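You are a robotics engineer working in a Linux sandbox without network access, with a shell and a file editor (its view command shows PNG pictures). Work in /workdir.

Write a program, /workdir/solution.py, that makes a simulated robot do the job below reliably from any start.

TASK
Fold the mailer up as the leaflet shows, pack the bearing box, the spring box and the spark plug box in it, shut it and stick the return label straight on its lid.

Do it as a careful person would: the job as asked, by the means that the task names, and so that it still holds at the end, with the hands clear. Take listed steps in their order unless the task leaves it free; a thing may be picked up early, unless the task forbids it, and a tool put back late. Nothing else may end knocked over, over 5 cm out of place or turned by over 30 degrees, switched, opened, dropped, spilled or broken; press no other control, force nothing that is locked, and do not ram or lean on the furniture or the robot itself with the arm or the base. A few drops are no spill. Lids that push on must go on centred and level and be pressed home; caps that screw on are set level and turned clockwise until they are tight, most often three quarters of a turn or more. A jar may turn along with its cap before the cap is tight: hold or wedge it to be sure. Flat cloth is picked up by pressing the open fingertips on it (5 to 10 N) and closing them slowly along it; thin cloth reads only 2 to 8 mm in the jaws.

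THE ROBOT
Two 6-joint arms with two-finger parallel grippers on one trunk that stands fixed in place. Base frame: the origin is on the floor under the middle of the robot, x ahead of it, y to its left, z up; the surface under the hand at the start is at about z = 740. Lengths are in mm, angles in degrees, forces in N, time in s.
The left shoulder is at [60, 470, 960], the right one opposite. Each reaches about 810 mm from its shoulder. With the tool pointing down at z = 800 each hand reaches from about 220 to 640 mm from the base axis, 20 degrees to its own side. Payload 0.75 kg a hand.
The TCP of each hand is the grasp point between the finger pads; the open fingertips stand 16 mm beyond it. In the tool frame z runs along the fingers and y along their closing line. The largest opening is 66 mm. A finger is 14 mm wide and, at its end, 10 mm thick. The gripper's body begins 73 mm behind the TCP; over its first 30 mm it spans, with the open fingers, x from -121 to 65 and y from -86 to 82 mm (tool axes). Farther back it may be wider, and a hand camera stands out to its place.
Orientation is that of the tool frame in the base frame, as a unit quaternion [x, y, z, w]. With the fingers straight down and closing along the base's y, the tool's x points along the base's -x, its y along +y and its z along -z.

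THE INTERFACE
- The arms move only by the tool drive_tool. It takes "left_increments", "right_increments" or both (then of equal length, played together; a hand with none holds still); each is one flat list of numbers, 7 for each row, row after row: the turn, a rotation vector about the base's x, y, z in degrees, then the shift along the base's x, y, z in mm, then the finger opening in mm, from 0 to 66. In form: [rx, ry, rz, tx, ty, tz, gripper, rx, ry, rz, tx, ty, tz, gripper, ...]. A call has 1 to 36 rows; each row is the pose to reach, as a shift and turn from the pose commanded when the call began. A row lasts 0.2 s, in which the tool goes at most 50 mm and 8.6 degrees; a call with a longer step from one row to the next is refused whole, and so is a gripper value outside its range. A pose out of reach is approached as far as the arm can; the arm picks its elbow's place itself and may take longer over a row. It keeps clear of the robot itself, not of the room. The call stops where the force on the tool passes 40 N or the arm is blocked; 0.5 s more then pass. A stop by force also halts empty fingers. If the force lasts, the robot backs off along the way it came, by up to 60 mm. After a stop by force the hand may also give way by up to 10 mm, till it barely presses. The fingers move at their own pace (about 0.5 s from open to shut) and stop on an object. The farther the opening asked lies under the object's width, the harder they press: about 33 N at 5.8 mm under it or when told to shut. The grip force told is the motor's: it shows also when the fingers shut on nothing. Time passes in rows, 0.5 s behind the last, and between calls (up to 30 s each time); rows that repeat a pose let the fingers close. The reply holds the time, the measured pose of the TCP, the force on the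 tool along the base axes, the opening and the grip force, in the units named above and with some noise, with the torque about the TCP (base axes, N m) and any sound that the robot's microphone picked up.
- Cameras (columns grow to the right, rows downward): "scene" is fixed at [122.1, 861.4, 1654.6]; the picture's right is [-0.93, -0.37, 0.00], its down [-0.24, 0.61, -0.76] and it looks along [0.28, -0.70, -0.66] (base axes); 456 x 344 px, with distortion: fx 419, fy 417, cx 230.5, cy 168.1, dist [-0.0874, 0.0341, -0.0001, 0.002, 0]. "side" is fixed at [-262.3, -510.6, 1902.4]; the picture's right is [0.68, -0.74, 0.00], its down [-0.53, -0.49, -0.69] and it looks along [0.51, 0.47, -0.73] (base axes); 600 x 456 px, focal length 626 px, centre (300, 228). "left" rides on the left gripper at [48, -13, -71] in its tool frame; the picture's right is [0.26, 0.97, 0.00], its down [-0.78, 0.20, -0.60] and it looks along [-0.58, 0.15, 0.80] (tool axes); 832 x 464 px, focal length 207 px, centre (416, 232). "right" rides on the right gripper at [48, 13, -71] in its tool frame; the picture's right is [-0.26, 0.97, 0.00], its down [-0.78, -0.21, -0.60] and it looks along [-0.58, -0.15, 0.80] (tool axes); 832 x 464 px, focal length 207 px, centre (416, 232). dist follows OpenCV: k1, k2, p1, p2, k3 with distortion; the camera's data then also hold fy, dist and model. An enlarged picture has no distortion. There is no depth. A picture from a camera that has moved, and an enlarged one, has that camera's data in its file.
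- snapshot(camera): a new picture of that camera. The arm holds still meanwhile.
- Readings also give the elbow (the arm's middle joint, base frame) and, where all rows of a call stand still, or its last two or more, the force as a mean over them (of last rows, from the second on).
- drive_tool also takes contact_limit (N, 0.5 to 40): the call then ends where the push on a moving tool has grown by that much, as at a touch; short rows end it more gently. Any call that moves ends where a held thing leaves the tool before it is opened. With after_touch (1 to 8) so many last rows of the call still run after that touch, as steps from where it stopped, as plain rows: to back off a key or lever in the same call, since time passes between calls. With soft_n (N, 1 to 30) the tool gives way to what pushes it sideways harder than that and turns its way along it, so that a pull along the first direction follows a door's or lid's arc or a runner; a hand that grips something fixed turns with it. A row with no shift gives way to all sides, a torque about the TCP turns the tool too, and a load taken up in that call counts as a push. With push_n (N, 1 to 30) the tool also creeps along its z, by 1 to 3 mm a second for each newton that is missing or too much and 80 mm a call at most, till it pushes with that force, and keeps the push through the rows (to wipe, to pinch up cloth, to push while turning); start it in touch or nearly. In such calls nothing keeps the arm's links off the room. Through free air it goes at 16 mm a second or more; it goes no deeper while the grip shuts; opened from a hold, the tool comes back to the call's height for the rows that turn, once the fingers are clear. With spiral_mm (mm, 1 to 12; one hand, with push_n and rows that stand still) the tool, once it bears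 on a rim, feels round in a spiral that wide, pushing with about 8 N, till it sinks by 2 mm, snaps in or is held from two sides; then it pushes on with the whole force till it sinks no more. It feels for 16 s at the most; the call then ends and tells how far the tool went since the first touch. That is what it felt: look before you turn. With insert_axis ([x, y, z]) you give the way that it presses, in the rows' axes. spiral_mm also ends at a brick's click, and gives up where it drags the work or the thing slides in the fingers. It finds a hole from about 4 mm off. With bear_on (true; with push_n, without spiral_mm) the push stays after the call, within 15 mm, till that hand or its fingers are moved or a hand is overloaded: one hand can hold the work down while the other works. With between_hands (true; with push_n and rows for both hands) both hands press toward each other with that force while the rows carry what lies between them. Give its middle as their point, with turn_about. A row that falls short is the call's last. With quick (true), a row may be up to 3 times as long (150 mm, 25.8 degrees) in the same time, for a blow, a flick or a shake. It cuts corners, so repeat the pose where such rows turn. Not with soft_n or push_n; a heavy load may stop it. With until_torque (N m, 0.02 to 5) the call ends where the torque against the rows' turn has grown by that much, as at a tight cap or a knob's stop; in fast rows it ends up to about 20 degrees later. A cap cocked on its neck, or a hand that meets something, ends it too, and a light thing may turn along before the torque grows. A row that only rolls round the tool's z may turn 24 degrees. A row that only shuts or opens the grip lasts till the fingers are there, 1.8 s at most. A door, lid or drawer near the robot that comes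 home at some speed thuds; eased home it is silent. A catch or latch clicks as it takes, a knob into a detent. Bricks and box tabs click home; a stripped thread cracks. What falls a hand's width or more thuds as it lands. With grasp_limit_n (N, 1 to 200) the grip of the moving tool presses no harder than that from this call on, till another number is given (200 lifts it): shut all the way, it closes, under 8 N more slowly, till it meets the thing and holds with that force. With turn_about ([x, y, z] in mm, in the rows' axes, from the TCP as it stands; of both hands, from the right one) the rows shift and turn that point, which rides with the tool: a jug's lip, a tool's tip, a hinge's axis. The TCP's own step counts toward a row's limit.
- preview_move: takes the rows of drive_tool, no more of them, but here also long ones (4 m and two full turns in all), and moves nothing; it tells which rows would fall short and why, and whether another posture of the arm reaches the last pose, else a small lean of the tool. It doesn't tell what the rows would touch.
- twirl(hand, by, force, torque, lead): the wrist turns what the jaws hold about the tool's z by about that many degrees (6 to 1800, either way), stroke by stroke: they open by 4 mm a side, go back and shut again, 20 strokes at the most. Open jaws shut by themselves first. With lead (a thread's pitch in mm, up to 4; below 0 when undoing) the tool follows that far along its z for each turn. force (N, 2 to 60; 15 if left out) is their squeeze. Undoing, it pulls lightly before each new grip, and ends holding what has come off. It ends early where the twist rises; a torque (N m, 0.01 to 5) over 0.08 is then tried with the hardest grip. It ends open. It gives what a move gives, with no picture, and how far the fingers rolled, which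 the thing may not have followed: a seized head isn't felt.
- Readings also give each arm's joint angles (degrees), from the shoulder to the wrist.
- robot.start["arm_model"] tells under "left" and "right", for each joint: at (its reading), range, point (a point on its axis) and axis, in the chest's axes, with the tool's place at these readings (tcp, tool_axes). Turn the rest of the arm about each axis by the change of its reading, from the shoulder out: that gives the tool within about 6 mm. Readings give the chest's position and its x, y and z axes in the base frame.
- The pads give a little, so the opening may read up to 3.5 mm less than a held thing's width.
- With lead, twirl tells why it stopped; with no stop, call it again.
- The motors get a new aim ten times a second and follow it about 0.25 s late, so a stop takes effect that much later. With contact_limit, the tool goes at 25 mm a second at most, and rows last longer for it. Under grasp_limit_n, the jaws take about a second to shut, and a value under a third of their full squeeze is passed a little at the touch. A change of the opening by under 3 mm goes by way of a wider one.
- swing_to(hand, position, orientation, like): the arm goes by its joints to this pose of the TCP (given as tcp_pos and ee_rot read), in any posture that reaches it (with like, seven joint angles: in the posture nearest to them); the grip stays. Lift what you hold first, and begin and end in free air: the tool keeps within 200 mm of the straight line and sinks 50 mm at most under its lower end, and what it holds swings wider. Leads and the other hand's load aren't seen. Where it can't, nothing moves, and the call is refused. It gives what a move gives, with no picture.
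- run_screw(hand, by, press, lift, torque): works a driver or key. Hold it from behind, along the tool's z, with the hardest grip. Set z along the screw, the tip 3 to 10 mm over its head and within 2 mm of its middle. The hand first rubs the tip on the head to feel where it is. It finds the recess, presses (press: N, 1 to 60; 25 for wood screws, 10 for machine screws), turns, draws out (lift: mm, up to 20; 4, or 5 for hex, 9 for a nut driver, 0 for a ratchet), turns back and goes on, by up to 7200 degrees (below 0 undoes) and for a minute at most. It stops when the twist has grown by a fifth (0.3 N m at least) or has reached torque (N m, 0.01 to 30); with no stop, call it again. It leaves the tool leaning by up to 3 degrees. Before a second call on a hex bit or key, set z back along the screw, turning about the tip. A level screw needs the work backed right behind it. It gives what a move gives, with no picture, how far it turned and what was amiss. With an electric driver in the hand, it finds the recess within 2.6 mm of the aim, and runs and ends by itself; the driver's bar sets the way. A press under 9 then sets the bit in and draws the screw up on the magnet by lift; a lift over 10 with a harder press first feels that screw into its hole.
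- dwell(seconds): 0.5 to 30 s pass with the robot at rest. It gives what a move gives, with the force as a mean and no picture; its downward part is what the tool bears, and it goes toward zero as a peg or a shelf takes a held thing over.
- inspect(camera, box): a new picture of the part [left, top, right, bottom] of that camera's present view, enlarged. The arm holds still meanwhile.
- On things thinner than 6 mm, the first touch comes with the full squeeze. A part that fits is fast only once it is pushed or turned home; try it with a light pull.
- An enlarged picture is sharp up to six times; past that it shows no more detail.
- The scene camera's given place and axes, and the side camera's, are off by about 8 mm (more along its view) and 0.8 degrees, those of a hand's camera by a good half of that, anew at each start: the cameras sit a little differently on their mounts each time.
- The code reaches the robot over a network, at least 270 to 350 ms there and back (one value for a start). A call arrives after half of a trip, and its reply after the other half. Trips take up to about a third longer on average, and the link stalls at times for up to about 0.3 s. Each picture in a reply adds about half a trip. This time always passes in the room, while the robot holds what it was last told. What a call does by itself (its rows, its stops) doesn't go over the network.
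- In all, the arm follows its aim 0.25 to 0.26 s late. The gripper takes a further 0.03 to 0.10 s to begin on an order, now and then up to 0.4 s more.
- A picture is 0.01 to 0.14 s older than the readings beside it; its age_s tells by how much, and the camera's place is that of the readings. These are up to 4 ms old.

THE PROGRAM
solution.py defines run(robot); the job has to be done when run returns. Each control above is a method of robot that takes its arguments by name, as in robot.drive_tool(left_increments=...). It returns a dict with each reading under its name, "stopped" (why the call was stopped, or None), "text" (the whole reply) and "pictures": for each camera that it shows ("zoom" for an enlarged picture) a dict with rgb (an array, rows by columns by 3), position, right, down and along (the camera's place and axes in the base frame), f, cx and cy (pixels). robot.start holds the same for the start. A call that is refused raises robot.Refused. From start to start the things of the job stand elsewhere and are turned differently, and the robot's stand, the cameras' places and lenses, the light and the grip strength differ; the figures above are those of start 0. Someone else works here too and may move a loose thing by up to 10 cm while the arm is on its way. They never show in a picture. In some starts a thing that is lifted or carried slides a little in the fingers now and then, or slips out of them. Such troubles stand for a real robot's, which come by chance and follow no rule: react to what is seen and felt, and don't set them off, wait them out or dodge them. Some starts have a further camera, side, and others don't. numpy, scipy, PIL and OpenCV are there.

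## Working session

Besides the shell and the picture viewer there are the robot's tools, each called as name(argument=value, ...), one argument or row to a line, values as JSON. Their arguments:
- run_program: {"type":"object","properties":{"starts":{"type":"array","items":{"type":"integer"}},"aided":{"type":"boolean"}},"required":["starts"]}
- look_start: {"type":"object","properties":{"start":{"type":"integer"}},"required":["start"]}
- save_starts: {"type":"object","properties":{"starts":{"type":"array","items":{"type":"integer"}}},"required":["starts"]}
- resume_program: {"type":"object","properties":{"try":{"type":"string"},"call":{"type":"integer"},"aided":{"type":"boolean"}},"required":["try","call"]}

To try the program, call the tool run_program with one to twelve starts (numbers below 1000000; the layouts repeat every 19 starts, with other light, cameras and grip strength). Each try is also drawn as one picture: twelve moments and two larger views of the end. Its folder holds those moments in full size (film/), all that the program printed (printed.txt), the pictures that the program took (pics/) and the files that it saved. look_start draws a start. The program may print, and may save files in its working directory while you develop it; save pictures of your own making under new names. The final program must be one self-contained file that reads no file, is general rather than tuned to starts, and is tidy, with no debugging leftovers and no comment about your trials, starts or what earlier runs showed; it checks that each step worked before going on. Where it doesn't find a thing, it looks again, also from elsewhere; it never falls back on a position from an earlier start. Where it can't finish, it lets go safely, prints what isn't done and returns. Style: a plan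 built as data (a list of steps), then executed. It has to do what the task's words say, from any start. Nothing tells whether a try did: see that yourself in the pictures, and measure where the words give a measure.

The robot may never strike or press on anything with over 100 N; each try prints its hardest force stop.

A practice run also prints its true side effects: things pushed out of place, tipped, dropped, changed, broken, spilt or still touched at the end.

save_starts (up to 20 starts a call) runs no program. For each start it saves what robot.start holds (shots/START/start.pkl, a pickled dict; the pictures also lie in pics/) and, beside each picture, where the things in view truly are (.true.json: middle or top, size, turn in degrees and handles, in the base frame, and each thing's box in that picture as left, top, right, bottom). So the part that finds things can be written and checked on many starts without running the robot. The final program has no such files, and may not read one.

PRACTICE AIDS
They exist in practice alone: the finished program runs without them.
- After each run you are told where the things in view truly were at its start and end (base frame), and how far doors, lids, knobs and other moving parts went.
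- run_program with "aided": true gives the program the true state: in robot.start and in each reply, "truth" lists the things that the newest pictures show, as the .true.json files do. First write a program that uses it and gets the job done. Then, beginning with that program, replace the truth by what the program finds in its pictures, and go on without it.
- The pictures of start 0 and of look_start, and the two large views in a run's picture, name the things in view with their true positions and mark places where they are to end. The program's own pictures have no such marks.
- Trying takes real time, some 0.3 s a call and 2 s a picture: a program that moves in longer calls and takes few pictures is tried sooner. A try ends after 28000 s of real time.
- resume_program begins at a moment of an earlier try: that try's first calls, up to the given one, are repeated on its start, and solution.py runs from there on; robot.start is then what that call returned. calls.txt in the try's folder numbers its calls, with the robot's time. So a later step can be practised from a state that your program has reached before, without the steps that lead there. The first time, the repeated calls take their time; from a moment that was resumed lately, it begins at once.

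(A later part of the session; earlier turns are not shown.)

```bash
cd /workdir && cat s/a_geo.py s/b_bot.py
```

```text
import copy
import itertools
import re

import cv2
import numpy as np
from scipy.ndimage import map_coordinates
from scipy.optimize import least_squares
from scipy.spatial import ConvexHull
from scipy.spatial.transform import Rotation

HANDS = ('left', 'right')
TABLE = 740.0
X, Y, Z = np.eye(3)


class Failed(Exception):
    """A step did not come off."""


# ---------------------------------------------------------------- geometry

def vec(*a):
    return np.array(a, float).ravel()


def unit(v):
    v = np.asarray(v, float)
    return v / np.linalg.norm(v)


def sind(a):
    return np.sin(np.radians(a))


def cosd(a):
    return np.cos(np.radians(a))


def wrap(a, period=360):
    return (a + period / 2) % period - period / 2


def turn(rotvec):
    """Matrix of a rotation vector in degrees."""
    return cv2.Rodrigues(np.radians(np.asarray(rotvec, float)))[0]


def rotvec(R):
    return np.degrees(Rotation.from_matrix(R).as_rotvec())


def aim(body, camera):
    """Tool axes, from the way from fingertips to wrist and the side that the camera is on."""
    z = -unit(body)
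    x = unit(vec(camera) - z * (z @ vec(camera)))
    return np.column_stack([x, np.cross(z, x), z])


def lean(x, y):
    """The direction that leans from the vertical by these angles toward x and y."""
    return unit([np.tan(np.radians(x)), np.tan(np.radians(y)), 1])


def polar(azimuth, elevation=0):
    return vec(cosd(elevation) * cosd(azimuth), cosd(elevation) * sind(azimuth), sind(elevation))


def slant(azimuth, elevation, roll, side=1):
    """Tool axes with the wrist that way from the fingertips and the camera below, or their mirror image."""
    return aim(polar(azimuth, elevation) * (side, 1, 1), -Z) @ turn(Z * roll * side)


class Frame:
    """A place and heading on the table."""

    def __init__(self, x=0, y=0, yaw=0, z=TABLE):
        self.origin, self.yaw, self.R = vec(x, y, z), yaw, turn(Z * yaw)

    def out(self, p):
        return self.origin + np.asarray(p, float) @ self.R.T

    def into(self, p):
        return (np.asarray(p, float) - self.origin) @ self.R


WORLD = Frame(z=0)


# ---------------------------------------------------------------- the arms

TIP, FINGER, FLANK = 16.0, 9.0, 0.27
SHOULDER = {'left': vec(60, 470, 960), 'right': vec(60, -470, 960)}
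SENSE = {'left': vec(-1, 1, 1, -1, 1, -1), 'right': np.ones(6)}
UPPER_ARM, FOREARM, HAND = vec(59.55, 0, 300), 300.0, 199.8
Q_MIN = np.radians([-175, -104, 2, -175, -105, -175])
Q_MAX = np.radians([175, 70, 178, 175, 126, 175])
STIFFNESS = vec(180, 260, 500, 70, 280, 10)


def about_y(a):
    c, s = np.cos(a), np.sin(a)
    return np.array([[c, 0, s], [0, 1, 0], [-s, 0, c]])


def about_z(a):
    c, s = np.cos(a), np.sin(a)
    return np.array([[c, -s, 0], [s, c, 0], [0, 0, 1]])


def chain(hand, q):
    """TCP, tool axes, and a point and the direction of each joint's axis."""
    R0 = about_z(q[0])
    R1 = R0 @ about_y(q[1])
    R2 = R1 @ about_y(q[2])
    R3 = R2 @ about_z(q[3])
    R4 = R3 @ about_y(q[4])
    R = R4 @ about_z(q[5])
    shoulder = SHOULDER[hand]
    elbow = shoulder + R1 @ UPPER_ARM
    wrist = elbow + R2[:, 2] * FOREARM
    points = np.array([shoulder, shoulder, elbow, wrist, wrist, wrist])
    axes = np.array([Z, R0[:, 1], R0[:, 1], R2[:, 2], R3[:, 1], R4[:, 2]])
    return wrist + R[:, 2] * HAND, R, points, axes


def forward(hand, q):
    return chain(hand, q)[:2]


def inverse(hand, p, R, near=None):
    """Joint angles for a TCP pose, or None out of reach."""
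    w = p - R[:, 2] * HAND - SHOULDER[hand]
    upper, crook = np.linalg.norm(UPPER_ARM), np.arctan2(UPPER_ARM[0], UPPER_ARM[2])
    c = (w @ w - upper ** 2 - FOREARM ** 2) / (2 * upper * FOREARM)
    if abs(c) > 1:
        return None
    waist, bend = np.arctan2(w[1], w[0]), np.arccos(c)
    shoulder = (np.arctan2(np.hypot(w[0], w[1]), w[2]) - crook
                - np.arctan2(FOREARM * np.sin(bend), upper + FOREARM * c))
    W = (about_z(waist) @ about_y(shoulder + bend + crook)).T @ R
    options = [vec(waist, shoulder, bend + crook, np.arctan2(s * W[1, 2], s * W[0, 2]),
                   s * np.arccos(np.clip(W[2, 2], -1, 1)), np.arctan2(s * W[2, 1], -s * W[2, 0]))
               for s in (1, -1)]
    if near is None:
        return min(options, key=lambda q: abs(q[3]) + 0.3 * abs(q[5]) + 9 * (leeway(q) < 5))
    return min(options, key=lambda q: abs(q - near).sum())


def leeway(q):
    """Degrees to the nearest joint limit or to the stretched elbow."""
    if q is None:
        return -1.0
    return np.degrees(min((q - Q_MIN).min(), (Q_MAX - q).min(), q[2] - np.radians(20)))


def droop(hand, q):
    """How far the joints sag under the arm's weight, and how far they trail for friction."""
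    _, R, points, axes = chain(hand, q)
    shoulder, elbow, wrist = points[[0, 2, 3]]
    torque = np.zeros(6)
    for mass, centre, joint in ((0.79, shoulder + (elbow - shoulder) * 0.85, 1),
                                (0.32, elbow + (wrist - elbow) * 0.35, 2),
                                (0.41, elbow + (wrist - elbow) * 0.85, 3),
                                (0.115, wrist + R[:, 2] * 47, 4),
                                (0.65, wrist + R[:, 2] * 95 - R[:, 0] * 12, 5)):
        arm = centre - points[:joint + 1]
        torque[:joint + 1] += (axes[:joint + 1, 1] * arm[:, 0] - axes[:joint + 1, 0] * arm[:, 1]) * mass * 0.00981
    sag = torque * vec(0, 0.18, 0.125, 1, 0.6, 2.8)
    play = vec(0.17, 0.43, 0.3, 0.25, 0.33, 0.2) + abs(torque) * vec(0, 0.095, 0.04, 0, 0, 0)
    return np.radians(sag), np.radians(play)


def give(hand, q, force):
    """How far beyond their place the joints are aimed for the fingertips to push with this force."""
    p, R, points, axes = chain(hand, q)
    return np.cross(axes, (p + R[:, 2] * TIP - points) / 1000) @ force / STIFFNESS


def block(x, y, z):
    return np.array(list(itertools.product(x, y, z)), float)


def gripper_parts(opening):
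    """The corners of the gripper's convex parts, in tool axes from between the fingertips."""
    parts = []
    for s in (1, -1):
        parts.append(np.vstack([block((-w, w), (s * (opening / 2 + a), s * (opening / 2 + b)), [-d])
                                for d, w, a, b in ((0, 6.5, 0, 9), (30, 16, 0, 17), (66, 28, 4, 28), (89, 28, 4, 28))]))
    return parts + [block((-25, 25), (-86, 86), (-120, -89)), block((25, 68), (-28, 28), (-115, -82)),
                    block((-121, -25), (-25, 25), (-155, -102)), block((-35, 35), (-42, 42), (-240, -120))]


GRIPPER = np.vstack(gripper_parts(30))


def gripper_at(hand, q):
    p, R = forward(hand, q)
    return p + (GRIPPER + Z * TIP) @ R.T


def lowest(hand, q):
    corners = gripper_at(hand, q)
    return corners[corners[:, 2].argmin()]


def raised(hand, q, floor):
    """These joint angles, with the shoulder lifted till the gripper is no lower than the floor."""
    for _ in range(3):
        p = lowest(hand, q)
        q = q - np.eye(6)[1] * max(floor - p[2], 0) / max((p - SHOULDER[hand]) @ about_z(q[0])[:, 0], 250)
    return q


# ---------------------------------------------------------------- the mailer

def mirrored(half):
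    return list(half) + [(-x, y) for x, y in half[::-1]]


def make_panels():
    """name: (parent, point on the hinge, the way it points when flat, outline), in the flat blank."""
    notch = [(0.01, -109), (5, -110.3), (9, -114), (10.5, -119.5)]
    panels = {
        'base': (None, (0, 0), (0, 1), mirrored([(103.3, -56.5), (103.3, 56.5)])),
        'front': ('base', (0, -56.5), (0, -1), mirrored(notch + [(100, -119.5), (100, -56.5)])),
        'back': ('base', (0, 56.5), (0, 1), mirrored([(100, 56.5), (100, 119.5)])),
        'lid': ('back', (0, 119.5), (0, 1), mirrored([(92, 119.5), (92, 229.5)])),
        'tuck': ('lid', (0, 229.5), (0, 1),
                 mirrored([(87, 229.5), (87, 265), (84, 275), (77, 282.5), (66.5, 285.5)])),
    }
    ear = [(100, 60), (148.5, 60), (151.5, 63), (151.5, 101.5), (127, 115), (100, 117.5)]
    edge = [(173.1, -53.5), (233, -50.5), (233, -40), (236, -38), (236, -20), (233, -18)]
    side = {
        'outer': ('base', 103.3, [(103.3, -57.5), (166.2, -57.5), (166.2, 57.5), (103.3, 57.5)]),
        'top': ('outer', 166.2, [(166.2, -53.5), (173.1, -53.5), (173.1, 53.5), (166.2, 53.5)]),
        'inner': ('top', 173.1, edge + [(x, -y) for x, y in edge[::-1]]),
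        'front ear': ('front', 100, [(x, -y) for x, y in ear[::-1]]),
        'back ear': ('back', 100, ear),
        'wing': ('lid', 92, [(92, 122.5), (100, 122.5), (110, 127), (122, 136), (135, 152), (145, 168),
                             (145, 203), (92, 222)]),
    }
    for hand, s in SIDE.items():
        for name, (parent, x, outline) in side.items():
            panels[f'{hand} {name}'] = (f'{hand} {parent}' if parent in side else parent, (s * x, 0), (s, 0),
                                        [(s * a, b) for a, b in outline[::s]])
    return {name: (parent, vec(*at, CARD / 2), vec(*way, 0), np.array([(*p, CARD / 2) for p in outline]))
            for name, (parent, at, way, outline) in panels.items()}


CARD = 3.0
SIDE = {'left': -1, 'right': 1}
OTHER = {'left': 'right', 'right': 'left'}
PANELS = make_panels()


def fold_up(angles):
    """For each panel the rotation and shift from the flat blank, in the mailer's frame."""
    placed = {'base': (np.eye(3), np.zeros(3))}
    for name, (parent, at, way, _) in PANELS.items():
        if parent:
            R0, t0 = placed[parent]
            R = turn(vec(way[1], -way[0], 0) * angles.get(name, 0))
            placed[name] = R0 @ R, t0 + R0 @ (at - R @ at)
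    return placed


def pave(outline, step):
    """Points along a flat outline and over its inside."""
    rim = [a + (b - a) * t for a, b in zip(outline, np.roll(outline, -1, 0))
           for t in np.linspace(0, 1, int(np.linalg.norm(b - a) / step) + 1, endpoint=False)]
    low, high, flat = outline.min(0), outline.max(0), outline[:, :2].astype(np.float32)
    return np.array(rim + [(x, y, low[2]) for x in np.arange(low[0], high[0], step) for y in np.arange(low[1], high[1], step)
                           if cv2.pointPolygonTest(flat, (float(x), float(y)), False) > 0])


FACES = {name: pave(outline, 2) - Z * CARD / 2 for name, (*_, outline) in PANELS.items()}
SHUT_FINGERS = np.unique(ConvexHull(np.vstack(gripper_parts(0)[:2])).equations.round(5), axis=0)


def stand_off(p, R, points, way):
    """How far along `way` the shut fingers at p must move to just touch these points."""
    depth = (points - p) @ R @ SHUT_FINGERS[:, :3].T + SHUT_FINGERS[:, 3]
    rate = SHUT_FINGERS[:, :3] @ (way @ R)
    rate = np.where(abs(rate) < 1e-6, 1e-6, rate)
    enter = np.where(rate > 0, depth / rate, -np.inf).max(1)
    leave = np.where(rate < 0, depth / rate, np.inf).min(1)
    return leave[leave > enter].max()


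# ---------------------------------------------------------------- moving

class Key:
    """A pose to pass through, in the frame of the move.

    p: where the point `at` (tool axes, from between the fingertips) goes; R: tool axes; grip: the opening;
    push: the force that the fingertips exert; rows: how long it takes; swing: go there by the joints.
    """

    def __init__(self, p=None, R=None, grip=None, push=(0, 0, 0), rows=None, at=(0, 0, 0), swing=False):
        self.p, self.R, self.grip, self.push = p, R, grip, vec(push)
        self.rows, self.at, self.swing = rows, vec(at), swing


class Arm:
    """What is known of one arm: the errors of its readings, and what it was last told."""

    def __init__(self, hand):
        self.hand, self.offset, self.trail = hand, np.zeros(6), np.zeros(6)
        self.command = self.q = self.push = self.grip = self.adrift = None

    def read(self, reply):
        """The joint angles as the motors read them."""
        h = self.hand
        near = np.radians(np.delete(reply[h + '_joint angles'], 2)) * SENSE[h]
        q = inverse(h, vec(reply[h + '_tcp_pos']), Rotation.from_quat(reply[h + '_ee_rot']).as_matrix(), near)
        return near if q is None else q

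    def tips(self, q=None):
        """The point between the fingertips and the tool axes; by default where they were last sent."""
        p, R = forward(self.hand, self.q if q is None else q)
        return p + R[:, 2] * TIP, R

    def route(self, frame, keys):
        """Joint angles, push and opening for each row through these keys."""
        h, q, push, grip, rows = self.hand, self.q, self.push, self.grip, []
        for key in keys:
            p0, R0 = self.tips(q)
            R1 = R0 if key.R is None else frame.R @ key.R
            p1 = p0 if key.p is None else frame.out(key.p) - R1 @ key.at
            push1, grip1, q0 = frame.R @ key.push, grip if key.grip is None else key.grip, q
            if key.swing:
                q1 = inverse(h, p1 - R1[:, 2] * TIP, R1)
                if leeway(q1) < 0:
                    raise Failed(f'the {h} hand cannot reach {np.round(p1)}')
                n = key.rows or int(np.degrees(abs(q1 - q0) * vec(0.25, 0.25, 0.2, 0.14, 0.16, 0.13)).max() * 1.3) + 2
            else:
                spin = rotvec(R1 @ R0.T)
                n = key.rows or int(max(np.linalg.norm(p1 - p0) / 25, np.linalg.norm(spin) / 5)) + 1
            for t in np.arange(1, n + 1) / n:
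                if key.swing:
                    q = raised(h, q0 + (q1 - q0) * t, lowest(h, q0)[2] * (1 - t) + lowest(h, q1)[2] * t)
                else:
                    R = turn(spin * t) @ R0
                    near, q = q, inverse(h, p0 + (p1 - p0) * t - R[:, 2] * TIP, R, q)
                    if leeway(q) < 0 or abs(q - near).max() > 1:
                        raise Failed(f'the {h} hand cannot go straight to {np.round(p1)}')
                rows.append((q, push + (push1 - push) * t, grip + (grip1 - grip) * t if key.rows else grip1))
            push, grip = push1, grip1
        return rows

    def advance(self, q, push, grip):
        """The pose and opening to command so that the soft joints come to rest at q."""
        h = self.hand
        load = give(h, q, push)
        self.trail = np.clip(self.trail + np.degrees(q + load - self.q - give(h, q, self.push)) / 0.08, -1, 1)
        self.q, self.push, self.grip = q, push, grip
        sag, play = droop(h, q)
        return (*forward(h, q - self.offset - sag + play * self.trail + load), grip)


class Motion:
    """Both arms, driven in true coordinates."""

    def __init__(self, robot):
        self.robot, self.reply = robot, robot.start
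        self.arms = {h: Arm(h) for h in HANDS}

    def anchor(self, hand):
        """Make the command known by aiming the arm at where it stands."""
        arm = self.arms[hand]
        q = arm.read(self.reply)
        p, R = arm.command = forward(hand, q - droop(hand, q)[0])
        try:
            self.reply = self.robot.swing_to(hand=hand, position=list(p), orientation=list(Rotation.from_matrix(R).as_quat()),
                                             like=self.reply[hand + '_joint angles'])
            arm.adrift = False
        except self.robot.Refused:
            arm.adrift = True
        return q

    def settle(self, hand):
        """Start afresh from where the arm stands."""
        arm = self.arms[hand]
        arm.q, arm.push, arm.trail = self.anchor(hand) + arm.offset, np.zeros(3), np.zeros(6)
        if arm.grip is None:
            arm.grip = float(np.clip(self.reply[hand + '_opening'], 0, 66))

    def measured(self, hand):
        arm = self.arms[hand]
        return arm.tips(arm.read(self.reply) + arm.offset)

    def opening(self, hand):
        return self.reply[hand + '_opening']

    def go(self, frame, keys, carrying=False):
        """Play the keys of one hand or both together. Unless carrying, what leaves the jaws is no reason to stop."""
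        routes = {h: self.arms[h].route(frame, k) for h, k in keys.items() if k}
        rows = [{h: self.arms[h].advance(*r[min(i, len(r) - 1)]) for h, r in routes.items()}
                for i in range(max(map(len, routes.values())))]
        while rows:
            rows = self.paced(rows)
            count = -(-len(rows) // -(-len(rows) // 36))
            why = self.send(rows[:count])
            if why and not carrying and 'left the tool' in why:
                count = int(re.search(r'row (\d+)', why)[1]) - 1
                idle = {h: (*arm.command, arm.grip) for h, arm in self.arms.items()}
                rows = [{**idle, **row} for row in rows]
                for h in HANDS:
                    self.anchor(h)
            elif why:
                for h in HANDS:
                    self.settle(h)
                raise Failed(why)
            rows = rows[count:]

    def paced(self, rows):
        """The rows, with more put in wherever a step would be too long."""
        last, paced = {h: self.arms[h].command for h in rows[0]}, []
        for row in rows:
            steps = {h: (p - last[h][0], rotvec(R @ last[h][1].T)) for h, (p, R, _) in row.items()}
            n = int(max(max(np.linalg.norm(d) / 49, np.linalg.norm(r) / 8.5) for d, r in steps.values())) + 1
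            paced += [{h: (last[h][0] + d * t, turn(r * t) @ last[h][1], row[h][2]) for h, (d, r) in steps.items()}
                      for t in np.arange(1, n + 1) / n]
            last = row
        return paced

    def send(self, rows):
        """One call; tells why it ended early, if it did."""
        increments = {}
        for h in rows[0]:
            p0, R0 = self.arms[h].command
            increments[h + '_increments'] = [float(v) for p, R, grip in (row[h] for row in rows)
                                             for v in (*rotvec(R @ R0.T), *(p - p0), grip)]
            self.arms[h].command = rows[-1][h][:2]
        self.reply = self.robot.drive_tool(**increments)
        return self.reply['stopped'] or next((line for line in self.reply['text'].splitlines() if 'out of reach' in line), None)

    def wait(self, seconds):
        self.reply = self.robot.dwell(seconds=seconds)
```

```bash
cd /workdir && cat s/c_see.py s/d_fold.py
```

```text
# ---------------------------------------------------------------- seeing

PLATFORM_EDGE, PLATFORM_TOP = 178.0, 835.0


def ramp(x, low, high):
    """From -1 at low to 1 at high."""
    return np.clip((2 * x - low - high) / (high - low), -1, 1)


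def polygon(uv):
    return (np.clip(uv, -2e4, 2e4) * 16).round().astype(np.int32)


class View:
    """A picture, its camera's true place as far as that is known, and how like each kind of thing its pixels are."""

    def __init__(self, picture):
        self.R = np.column_stack([picture['right'], picture['down'], picture['along']])
        self.position, self.f, self.centre = vec(picture['position']), picture['f'], vec(picture['cx'], picture['cy']) - 0.5
        rgb = picture['rgb'].astype(np.float32)
        grey = np.median(rgb[abs(rgb.sum(2) - 210) < 130], axis=0)
        rgb *= (grey.mean() / grey).astype(np.float32)
        self.card = np.sqrt(np.maximum(rgb[..., 0] - 0.7 * rgb[..., 2], 0) + 10)
        red, green, blue = cv2.split(cv2.GaussianBlur(rgb, (0, 0), 0.7))
        total = red + green + blue + 20
        warm, leafy = (red - blue) / total, (2 * green - red - blue) / total
        self.like = {'mailer': np.minimum(ramp(warm, 0.04, 0.1), ramp(leafy, 0.11, 0.07)),
                     'bearing box': ramp(warm, -0.07, -0.14),
                     'spring box': np.minimum(ramp(leafy, 0.05, 0.11), ramp(warm, 0.1, 0.06)),
                     'spark plug box': np.minimum(ramp(leafy, 0.055, 0.1), ramp(warm, 0.06, 0.11)),
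                     'paper': np.minimum(ramp(total / grey.sum(), 1.7, 2.2), ramp(abs(warm), 0.09, 0.05))}
        self.clear, self.swell = np.ones(total.shape, np.uint8), 0.0

    def moved(self, change):
        """The same picture from a camera that is turned and shifted a little."""
        view = copy.copy(self)
        view.R, view.position = turn(change[:3]) @ self.R, self.position + change[3:]
        return view

    def depth(self, points):
        return (points - self.position) @ self.R[:, 2]

    def project(self, points):
        local = (points - self.position) @ self.R
        return local[..., :2] / np.maximum(local[..., 2:], 1) * self.f + self.centre

    def outline(self, corners):
        """The outline in the picture of a convex body, as far as it lies before the camera."""
        depth = self.depth(corners) - 5
        ahead, behind, a, b = corners[depth > 0], corners[depth <= 0], depth[depth > 0], depth[depth <= 0]
        cut = ahead[:, None] + (behind - ahead[:, None]) * (a[:, None] / (a[:, None] - b))[..., None]
        return cv2.convexHull(polygon(self.project(np.vstack([ahead, cut.reshape(-1, 3)])))) if len(ahead) else None

    def hide(self, bodies):
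        """Leave out what lies behind these convex bodies."""
        for outline in map(self.outline, bodies):
            if outline is not None:
                cv2.fillConvexPoly(self.clear, outline, 0, shift=4)
        self.clear = cv2.erode(self.clear, np.ones((9, 9), np.uint8))

    def evidence(self, thing):
        return self.like[thing] * self.clear

    def sample(self, image, uv):
        return cv2.remap(image, uv.astype(np.float32), None, cv2.INTER_LINEAR)


def plan_view(views, thing, z, corner, cells, cell):
    """How like the thing each spot of the level z looks, from -1 to 1; columns run along x and rows along y."""
    x, y = np.meshgrid(*(c + np.arange(n) * cell for c, n in zip(corner, cells)))
    pixels = [view.project(np.dstack([x, y, x * 0 + z])) for view in views]
    seen = sum(view.sample(view.evidence(thing), uv) for view, uv in zip(views, pixels))
    return (seen / (0.2 + sum(view.sample(view.clear, uv) for view, uv in zip(views, pixels)))).astype(np.float32)


def search(views, thing, z, inside, outside, region, yaws, cell=4):
    """Where on the level z a flat shape fits best, and how well (up to 1).

    The thing is to be seen within the outlines `inside`, and not in the rest of those `outside`.
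    """
    size = int(np.linalg.norm(np.vstack(outside)[:, :2], axis=1).max() / cell) + 2
    (x0, x1), (y0, y1) = region
    plan = plan_view(views, thing, z, vec(x0, y0) - size * cell, vec(x1 - x0, y1 - y0) // cell + 2 * size + 1, cell)
    best = None, -1
    for yaw in yaws:
        shape = np.zeros((2 * size + 1,) * 2, np.float32)
        for value, outlines in ((-1, outside), (1, inside)):
            for outline in outlines:
                cv2.fillPoly(shape, [polygon((outline @ turn(Z * yaw).T)[:, :2] / cell + size)], value, shift=4)
        shape /= np.where(shape > 0, (shape > 0).sum(), (shape < 0).sum()) * 2
        _, score, _, (column, row) = cv2.minMaxLoc(cv2.matchTemplate(plan, shape, cv2.TM_CCORR))
        if score > best[1]:
            best = Frame(x0 + column * cell, y0 + row * cell, yaw), score
    return best


def measure(view, thing, z, near):
    """Place, length and width of the rectangular patch of this thing that lies at a place on the level z; or None."""
    corner, disc = near.origin[:2] - 80, cv2.getStructuringElement(cv2.MORPH_ELLIPSE, (21, 21))
    patches = cv2.morphologyEx((plan_view([view], thing, z, corner, (320, 320), 0.5) > 0).astype(np.uint8), cv2.MORPH_CLOSE, disc)
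    cv2.fillPoly(patches, cv2.findContours(patches, cv2.RETR_EXTERNAL, cv2.CHAIN_APPROX_NONE)[0], 1)
    for contour in cv2.findContours(cv2.morphologyEx(patches, cv2.MORPH_OPEN, disc), cv2.RETR_EXTERNAL, cv2.CHAIN_APPROX_NONE)[0]:
        if cv2.pointPolygonTest(contour, (160, 160), True) > -10:
            middle, (a, b), yaw = cv2.minAreaRect(contour)
            return Frame(*(corner + vec(middle) / 2), yaw + 90 * (b > a)), max(a, b) / 2, min(a, b) / 2
    return None


def rectangle(length, width):
    return np.array([(x * length / 2, y * width / 2, 0) for x, y in ((-1, -1), (1, -1), (1, 1), (-1, 1))])


def grown(outline, margin):
    """A convex outline round this one, about `margin` away."""
    points = (outline[:, None] + np.array([polar(a) for a in range(0, 360, 30)]) * margin).reshape(-1, 3)
    return points[ConvexHull(points[:, :2]).vertices]


def make_rim():
    """Samples along all panels' edges: their panel, place, outward direction, and the hinge that they lie on, or 0."""
    rim = []
    for i, (*_, outline) in enumerate(PANELS.values()):
        for a, b in zip(outline, np.roll(outline, -1, 0)):
            out, n = unit(np.cross(b - a, Z)), int(np.linalg.norm(b - a) / 6)
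            for p in (a + (b - a) * (k + 0.5) / n for k in range(n)):
                beyond = panel_at(p[:2] + out[:2] * 1.5)
                rim.append((i, p, out, max(i, beyond) if beyond >= 0 else 0))
    return [np.array(column) for column in zip(*rim)]


def panel_at(xy):
    column, row = np.moveaxis(np.clip(xy + 300.5, 0, 599).astype(int), -1, 0)
    return BLANK[row, column]


OUTLINES = [outline for *_, outline in PANELS.values()]
BLANK = np.full((600, 600), -1, np.int16)
for number, panel_outline in enumerate(OUTLINES):
    cv2.fillPoly(BLANK, [polygon(panel_outline[:, :2] + 300)], number, shift=4)
RIM_PANEL, RIM_POINT, RIM_OUT, RIM_HINGE = make_rim()


class Shape:
    """The mailer at a place, with its hinges at these angles."""

    def __init__(self, place, angles):
        placed = fold_up(angles).values()
        self.place, self.angles = place, angles
        self.R, self.shift = place.R @ np.array([R for R, _ in placed]), place.out([t for _, t in placed])

    def points(self, panels, flat):
        return np.einsum('nij,nj->ni', self.R[panels], flat) + self.shift[panels]

    def eyes(self, view):
        """The camera's place in each panel's flat frame."""
        return np.einsum('ki,kij->kj', view.position - self.shift, self.R)

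    def cast(self, view, points):
        """How far beyond each point the line of sight to it first meets the mailer."""
        eyes, rays = self.eyes(view)[:, None], (points - view.position) @ self.R
        part = (CARD / 2 - eyes[..., 2]) / (rays[..., 2] + 1e-9)
        met = panel_at(eyes[..., :2] + rays[..., :2] * part[..., None]) == np.arange(len(PANELS))[:, None]
        return (np.where(met & (part > 0), part, np.inf).min(0) - 1) * np.linalg.norm(rays[0], axis=1)

    def rim(self, view):
        """The edges in sight: panel, flat place, pixel, outward direction there, length, and whether card lies beyond."""
        inside = (self.eyes(view)[:, 2] > CARD / 2)[RIM_PANEL]
        bent = np.array([self.angles.get(name, 0) > 25 for name in PANELS])
        flat = RIM_POINT + np.outer(inside - 0.5, Z * CARD)
        points = self.points(RIM_PANEL, flat)
        uv = view.project(points)
        seen = ((RIM_HINGE == 0) | (bent[RIM_HINGE] & ~inside)) & (view.sample(view.clear, uv[None])[0] > 0)
        seen[seen] = self.cast(view, points[seen]) > -2.5
        panels, flat, uv, out = RIM_PANEL[seen], flat[seen], uv[seen], RIM_OUT[seen]
        ahead = view.project(self.points(panels, flat + np.cross(Z, out))) - uv
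        length = np.linalg.norm(ahead, axis=1) + 1e-9
        normal = ahead[:, ::-1] * (-1, 1) * ((inside[seen] * 2 - 1) / length)[:, None]
        depth = view.depth(points[seen])[:, None]
        beyond = view.position + np.column_stack([(uv + normal * 4 - view.centre) / view.f, np.ones(len(uv))]) * depth @ view.R.T
        return panels, flat, uv, normal, length, np.isfinite(self.cast(view, beyond))


def contrast(view, uv, normal, on_card, reach):
    """How strongly the picture shows an edge at each step along these normals."""
    steps = np.linspace(-reach, reach, 25)
    image = view.card if reach < 8 else cv2.blur(view.card, (int(reach / 8) * 2 + 1,) * 2)
    at, across = uv[:, None] + normal[:, None] * steps[:, None], normal[:, None] * max(0.9, reach / 10)
    drop = view.sample(image, at - across) - view.sample(image, at + across)
    return steps, np.where(on_card[:, None], abs(drop), drop) * view.sample(view.clear, at)


def find_edges(view, shape, reach):
    """For edges of the shape: panel, flat place, where the picture shows them, their normal there, and a weight."""
    panels, flat, uv, normal, length, on_card = shape.rim(view)
    if not len(uv):
        return panels, flat, uv, normal, length
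    steps, drop = contrast(view, uv, normal, on_card, reach)
    k = (drop * np.exp(-0.7 * (steps / reach) ** 2))[:, 1:-1].argmax(1) + 1
    a, b, c = (drop[np.arange(len(k)), k + i] for i in (-1, 0, 1))
    offset = steps[k] + np.clip((a - c) / np.minimum(a - 2 * b + c, -1e-6), -1, 1) * reach / 24
    weight = np.clip(b / 1.5 - 0.2, 0, 1) * np.minimum(length, 1) * np.where(on_card, 0.4, 1)
    return panels, flat, uv + normal * offset[:, None], normal, weight


def align(model, sigma, reaches):
    """Fit a model's numbers, zero with these deviations, to the edges. The model gives a shape and views for them.

    Returns the numbers, how uncertain they remain, and for each view the share of edges that it shows in their places.
    """
    x = np.zeros(len(sigma))
    for reach in reaches:
        shape, views = model(x)
        edges = [find_edges(view, shape, reach) for view in views]

        def errors(x):
            shape, views = model(x)
            return np.concatenate([((view.project(shape.points(panels, flat)) - uv) * normal).sum(1) + view.swell
                                   for view, (panels, flat, uv, normal, _) in zip(views, edges)])
        error, weight, scale = errors(x), np.concatenate([e[-1] for e in edges]), max(0.5, reach / 4)
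        slope = np.column_stack([(errors(x + d) - error) / 0.01 for d in np.eye(len(x)) * 0.01])
        step = x * 0
        for _ in range(5):
            weighted = slope.T * (weight / 6 / (scale ** 2 + (error + slope @ step) ** 2))
            spread = np.linalg.inv(weighted @ slope + np.diag(sigma ** -2.0))
            step = -spread @ (weighted @ error + x / sigma ** 2)
        x = x + step
    hits = np.split((abs(errors(x)) < 1) & (weight > 0), np.cumsum([len(e[-1]) for e in edges])[:-1])
    return x, np.sqrt(np.diag(spread)), np.array([(h.sum() + 5) / (len(h) + 10) for h in hits])


# ---------------------------------------------------------------- folding

HOME = (345, 50, -90)
PRESS = 26.0


def along(a, points):
    """Linear interpolation in a table of {angle: value}."""
    return vec([np.interp(a, list(points), column) for column in np.array([vec(v) for v in points.values()]).T])


class Flap:
    """A flap on a level hinge, as the flank of the shut fingers lifts it by its edge.

    hinge: a point on the hinge; way: where the flap points when flat; reach: from there to the edge;
    stiff: the force that bends it; tilt: {angle: the hand's lean}; camera: the side that the camera is on.
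    """

    def __init__(self, hinge, way, reach, stiff, tilt, camera):
        self.hinge, self.way, self.reach = vec(*hinge, CARD / 2), way, reach
        self.stiff, self.tilt, self.camera = stiff, tilt, camera

    def key(self, a, depth=0, gap=0, rise=0, squeeze=0, bend=0, down=0, rows=2, swing=False):
        """The edge lies `depth` up the flank; once the flap leans over, the fingertip bears on its face."""
        out, round_ = self.way * cosd(a) + Z * sind(a), Z * cosd(a) - self.way * sind(a)
        R = aim(lean(*along(a, self.tilt)), self.camera)
        flank = -np.sign(R[:, 1] @ self.way)
        over = (R[:, 1] * flank * FLANK - R[:, 2]) @ round_ < 0
        r, depth = (self.reach - depth, 0) if over else (self.reach, depth)
        return Key(self.hinge + out * r - round_ * CARD / 2 + self.way * gap + Z * rise, R, 0,
                   (round_ * bend - out * squeeze) * self.stiff - Z * down, rows,
                   (0, flank * (FINGER + FLANK * depth), -depth), swing)


LID_FLAP = Flap((-113, 56.5), Y, 158, 1.8, {0: (-4, -8), 25: (-13, 0), 50: (-20, 12), 80: (-26, 14)}, -X + Y * 0.3)


class Folding:
    """The moves on the mailer. Poses are in its frame: x to its right, y toward the lid, z up from the table."""

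    def go(self, **keys):
        self.m.go(self.mailer, keys)

    def where(self, hand):
        p, R = self.m.arms[hand].tips()
        return self.mailer.into(p), self.mailer.R.T @ R

    def parked(self, hand, grip=0):
        s = SIDE[hand]
        return Key((s * 250, -40, 170), aim(lean(s * 10, -5), X * s + Y * 0.3), grip, swing=True)

    def hold(self, hand, spot, tilt, camera):
        """Press the blank to the table at this spot."""
        body, p = lean(*tilt), vec(*spot, CARD + 1.5)
        R = aim(body, camera)
        return [Key((SIDE[hand] * 190, -25, 110), R, 0, swing=True), Key(p + body * 80 + Z * 8), Key(p + Z * 8),
                Key(p, rows=2), Key(p, push=-Z * PRESS, rows=3)]

    def release(self, hand):
        p, R = self.where(hand)
        return [Key(rows=2), Key(p + Z * 12, rows=2), Key(p + Z * 12 - R[:, 2] * 80), Key((SIDE[hand] * 190, -25, 110))]

    def clamp(self, hand, x=42, tilt=36):
        """Take the front wall in the jaws and press the tray to the table with it."""
        s = SIDE[hand]
        body = lean(s * tilt, 0)
        p, R = vec(s * x, -56.5, 45), aim(body, -s * X)
        return [Key((s * 190, -100, 150), R, 44, swing=True), Key(p + body * 70 - Y * 44), Key(p + body * 50 - Y * 4), Key(p - Y * 4),
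                Key(p, grip=0, rows=5), Key(rows=2), Key(push=-Z * 15, rows=3)]

    def unclamp(self, hand):
        p, R = self.where(hand)
        return [Key(rows=3), Key(grip=24, rows=3), Key(p - R[:, 2] * 50, rows=4), Key(p - R[:, 2] * 70 - Y * 44),
                Key((SIDE[hand] * 190, -100, 150)), self.parked(hand)]

    def both(self, hand, keys, inward=0):
        """Play these keys while the holding hand takes up their sideways push."""
        press = Z * self.m.arms[OTHER[hand]].push[2] + inward
        self.go(**{hand: keys, OTHER[hand]: [Key(push=press - k.push * (0.8, 0.8, 0), rows=k.rows) for k in keys]})

    def drag(self, goal, spots):
        """Slide the blank to this place under two fingertips, each on the one of these spots farthest to its side."""
        start = self.mailer
        spin, shift = wrap(goal.yaw - start.yaw), goal.origin - start.origin
        n = int(np.hypot(np.linalg.norm(shift) / 4.5, spin / 1.3)) + 3
        frames = [Frame(*(start.origin + shift * t)[:2], start.yaw + spin * t) for t in np.linspace(0, 1, n)]
        paths = [np.array([f.out((*spot, CARD + 3.5)) for f in frames]) for spot in spots]
        keys = {}
        for hand, s in SIDE.items():
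            path = max(paths, key=lambda p: -s * p[:, 1].mean() - 5 * max(0, 245 - p[:, 0].min(), p[:, 0].max() - 520))
            R = aim(lean(3, -s * 25), -X)
            keys[hand] = ([Key(path[0] + Z * 10, R, 0), Key(path[0], rows=2), Key(path[0], push=-Z * 20, rows=3)]
                          + [Key(b, push=unit(b - a + 1e-6) * 11 - Z * 20, rows=1) for a, b in zip(path, path[1:])])
            keys[hand] += [Key(path[-1], push=keys[hand][-1].push, rows=2), Key(path[-1], rows=3), Key(path[-1] + Z * 80)]
        self.m.go(WORLD, {h: [Key(k[0].p + Z * 80, k[0].R, 0, swing=True)] for h, k in keys.items()})
        self.m.go(WORLD, keys)
        self.mailer = goal

    def nick(self, hand, flap, squeeze, angle=34):
        """Slide the fingertip along the table up to the edge and lift it by friction, so that it stays a little up."""
        self.go(**{hand: [flap.key(0, gap=8, rise=60, rows=None, swing=True), flap.key(0, gap=8, rise=8, rows=None),
                          flap.key(0, gap=6, rise=2), flap.key(0, gap=5, down=3)]})
        self.both(hand, [flap.key(0, squeeze=squeeze / 2, down=3, rows=3), flap.key(0, squeeze=squeeze, down=2, rows=2),
                         flap.key(0, squeeze=squeeze)]
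                  + [flap.key(a, squeeze=squeeze, bend=min(a / 14, 1)) for a in angle * vec(0.08, 0.18, 0.32, 0.5, 0.75, 1)]
                  + [flap.key(angle * 0.7, squeeze=squeeze * 0.7, bend=0.6), flap.key(angle * 0.45, squeeze=0.5),
                     flap.key(angle * 0.45, gap=12)])

    def carry(self, hand, flap, start, end, depth, squeeze=2.5):
        """Reach down behind the raised edge and bend the flap on to this angle."""
        self.go(**{hand: [flap.key(start, depth, gap=12, rows=None)]})
        self.both(hand, [flap.key(start, depth, squeeze=squeeze / 2, rows=3)]
                  + [flap.key(a, depth, squeeze=squeeze * np.interp(a, (35, 75), (1, 0)), bend=min((a - start) / 25, 1))
                     for a in np.linspace(start, end, int((end - start) / 11) + 2)[1:]])

    def ease(self, hand, flap, start, end, depth):
        """Let the flap come back to rest against the finger, and leave it."""
        self.both(hand, [flap.key(a, depth, rows=1) for a in np.linspace(start, end, int((start - end) / 9) + 2)[1:]]
                  + [flap.key(end, depth, gap=12), flap.key(end, depth, gap=15, rise=depth + 25)])

    def front_wall(self):
        self.go(left=self.hold('left', (20, 26), (-15, 13), X), right=[self.parked('right')])
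        flap = Flap((88, -56.5), -Y, 63, 4.5, {0: (0, 10), 34: (3, 8), 60: (9, 5), 100: (18, -5), 143: (18, -12)}, X)
        self.nick('right', flap, 2.7)
        self.check()
        self.carry('right', flap, 11, 100, 9)
        self.ease('right', flap, 100, 45, 9)
        self.check()

    def back_wall(self):
        self.go(left=self.release('left') + [self.parked('left')], right=[self.parked('right')])
        self.go(right=self.hold('right', (0, -1), (11, -9), Y))
        flap = LID_FLAP
        self.nick('left', flap, 3.8, 40)
        self.check()
        self.carry('left', flap, 5.5, 84, 12, 2.2)
        self.check()
        self.ease('left', flap, 84, 30, 12)
        self.check()

    def bear(self, panel, angles, spot, R, gap=0, force=2, rows=2, beside=()):
        """The shut fingers bear on the outer face of a panel, or of those beside it, with their tips at this spot."""
        placed = fold_up(angles)
        Rf, tf = placed[panel]
        p, normal = Rf @ vec(*spot, 0) + tf, Rf[:, 2]
        off = stand_off(p, R, np.vstack([FACES[name] @ placed[name][0].T + placed[name][1] for name in (panel, *beside)]), -normal)
        return Key(p - normal * (off + gap), R, 0, normal * (0 if gap else force), rows)

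    def set_back_wall(self):
        self.go(right=self.release('right')[:3] + self.hold('right', (205, 0), (20, 0), -X))
        rest = self.angles['back']
        start = LID_FLAP.key(rest, 13, gap=12, rows=None)

        def key(a, bend=1, **how):
            x, y, bent, force, *tilt = along(a, {90: (-114, 198, 8, 2, -32, 22), 105: (-104, 176, 7, 2.5, -40, 24),
                                                 120: (-88, 148, 5, 3, -44, 26), 134: (-72, 112, 0, 5, -38, 24),
                                                 140: (-70, 109, 0, 5.5, -34, 20), 144: (-70, 109, 0, 10, -33, 19)})
            return self.bear('back', {'back': a, 'lid': bent * bend}, (x, y), aim(lean(*tilt), LID_FLAP.camera),
                             force=force, beside=['lid', 'left wing'], **how)
        self.go(left=[Key(start.p + (-30, 10, 40), start.R, 0, swing=True), start])
        self.both('left', [LID_FLAP.key(a, 13, squeeze=np.interp(a, (35, 75), (1, 0)), bend=(a - rest) / (85 - rest))
                           for a in np.linspace(rest, 85, 7)] + [key(a) for a in (92, 100, 107, 114, 120, 125, 130, 134, 140, 144)])
        self.check()
        self.m.wait(15)
        end = key(82, 0, gap=12)
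        self.go(left=[key(a, 0, gap=1, rows=1) for a in np.linspace(142, 88, 11)] + [end, Key(end.p + (-90, 0, 30)), self.parked('left')])
        self.check()

    def nudge_back_wall(self, hand):
        """Folding the ears has pushed the back wall out: stand it up again."""
        s = SIDE[hand]

        def key(a, **how):
            return self.bear(f'{hand} wing', {'back': a, 'lid': 3}, (s * 122, 178), slant(9, 20, 5, s), force=1, **how)
        start, end = key(66, gap=8), key(82, gap=8, rows=4)
        self.go(**{hand: [Key(start.p + (s * 90, 0, 30), start.R, 0, swing=True), start] + [key(a) for a in (72, 80, 88, 93, 93)]
                   + [end, Key(end.p + (s * 90, 0, 30)), self.parked(hand)]})
        self.check()

    def set_front_wall(self):
        flap = Flap((45, -56.5), -Y, 63, 4.5, {45: (-10, 3), 75: (-15, 0), 100: (-15, -11), 125: (-15, -24), 151: (-20, -32)}, -X)
        rest = self.angles['front']
        start = flap.key(rest, 10, gap=12, rows=None)
        self.go(left=[Key(start.p + (-130, 10, 90), start.R, 0, swing=True), Key(start.p + (0, 0, 50), at=start.at), start])
        self.both('left', [flap.key(a, 10, bend=np.interp(a, (rest, 100, 140, 151), (0.1, 1, 1, 1.7)),
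                                    squeeze=np.interp(a, (40, 80), (0.5, 0))) for a in np.linspace(rest, 151, 12)])
        self.check()
        self.m.wait(15)
        self.ease('left', flap, 151, 80, 10)
        self.check()

    def fold_ear(self, hand, wall, angle=155):
        s, w, ear = SIDE[hand], 1 if wall == 'back' else -1, f'{hand} {wall} ear'
        poses = {'front': {0: (-1, 47, 50), 80: (-12, 48, 3), 155: (0, 43, 21)},
                 'back': {0: (0, 42, -60), 80: (-20, 42, 6), 155: (-21, 37, -3)}}[wall]

        def key(a, **how):
            return self.bear(ear, {**self.angles, ear: a}, (s * (138 - w * 4), w * 74), slant(*along(a, poses), s), **how)
        start = key(self.angles.get(ear, 0), gap=10)
        self.go(**{hand: [Key(start.p + (s * 50, 0, 60), start.R, 0, swing=True), Key(start.p + (s * 20, 0, 10)), start]
                   + [key(a) for a in np.linspace(0, angle, 12)]})
        self.check()
        self.m.wait(15)
        end = key(80, gap=12)
        self.go(**{hand: [key(a, gap=2, rows=1) for a in np.linspace(angle, 85, 8)] + [end, Key(end.p + (s * 60, 0, 30))]})
        self.check()

    def hook_side(self, hand):
        s = SIDE[hand]
        self.nick(hand, Flap((s * 169.7, -2), s * X, 63.3, 2.5, {0: (-s * 9, 0), 52: (-s * 7, 0)}, Y), 4, 52)
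        self.check()

    def side_key(self, hand, outer, top, inner, reach, tilt, grip=0, force=0, squeeze=0, gap=0, rows=2):
        """The inner finger bears on the inner wall, its tip `reach` from that wall's hinge."""
        s, total = SIDE[hand], outer + top + inner
        Rf, tf = fold_up({f'{hand} outer': outer, f'{hand} top': top, f'{hand} inner': inner})[f'{hand} inner']
        R = turn(Y * s * tilt) @ aim(lean(0, -12), Y)
        depth = 60 - reach if total + tilt < 105 else 0
        flank = (FINGER + FLANK * depth) * np.interp(total + tilt, (170, 190), (1, 0))
        p = Rf @ vec(s * (173.1 + reach + depth), -4, 0) + tf + X * s * gap
        return Key(p, R, grip, Rf[:, 2] * force - Rf[:, 0] * s * squeeze, rows,
                   (0, -s * np.sign(R[0, 1]) * (grip / 2 + flank), -depth))

    def side_path(self, hand, table, rows=2):
        return [self.side_key(hand, *row, rows=rows) for (a, _), (b, n) in zip(table, table[1:])
                for row in np.linspace(a, b, n + 1)[1:]]

    def raise_side(self, hand):
        s = SIDE[hand]
        start = self.side_key(hand, 0, 5, 11, 50, 4, gap=12, rows=None)
        self.go(**{hand: [start]})
        self.both(hand, self.side_path(hand, [((0, 5, 11, 50, 4, 0, 0, 0), 0), ((0, 5, 11, 50, 4, 0, 0, 6), 2),
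                                              ((0, 18, 26, 50, 6, 0, 2, 5), 4), ((12, 20, 26, 50, 10, 0, 2, 3), 3),
                                              ((45, 22, 24, 49, 16, 0, 2, 1), 4)]))
        self.check()
        self.both(hand, self.side_path(hand, [((45, 22, 24, 49, 16, 0, 2, 1), 0), ((86, 26, 24, 36, 18, 56, 3, 0), 6)]))
        self.check()

    def roll_side(self, hand):
        s = SIDE[hand]
        path = [((86, 26, 24, 36, 18, 56, 3), 0), ((91, 50, 26, 38, 18, 56, 4), 3),
                ((91, 80, 28, 42, 12, 56, 3.5), 3), ((90, 90, 48, 45, 4, 44, 3.5), 3), ((90, 88, 70, 45, -2, 30, 4), 3)]
        self.go(**{hand: self.side_path(hand, path)})
        self.check()

        def key(tilt, grip, rows=3):
            return Key((s * 100, -5, 36), turn(Y * s * tilt) @ aim(lean(0, -12), Y), grip, rows=rows, at=(0, 0, -14))
        self.go(**{hand: [key(2, 15), key(5, 0), key(5, 0, 1), key(-9, 0, 5), key(-9, 0, 2), key(-3, 9), key(0, 13), key(0, 30)]})
        self.check()

    def seat_side(self, hand):
        """Press on the fold till the tabs are home."""
        s = SIDE[hand]
        p, R = vec(s * 99, -6, 67.5), aim(lean(0, -12), Y)
        self.go(**{hand: [Key(p + (s, 0, 22), R), Key(p + Z * 15, grip=0, rows=4), Key(p + Z * 3, rows=3), Key(p, push=-Z * 28, rows=6),
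                          Key(push=-Z * 28, rows=6), Key(p + Z * 2, rows=3), Key(p + (s * 20, 0, 50)), self.parked(hand)]})
        self.check()
```

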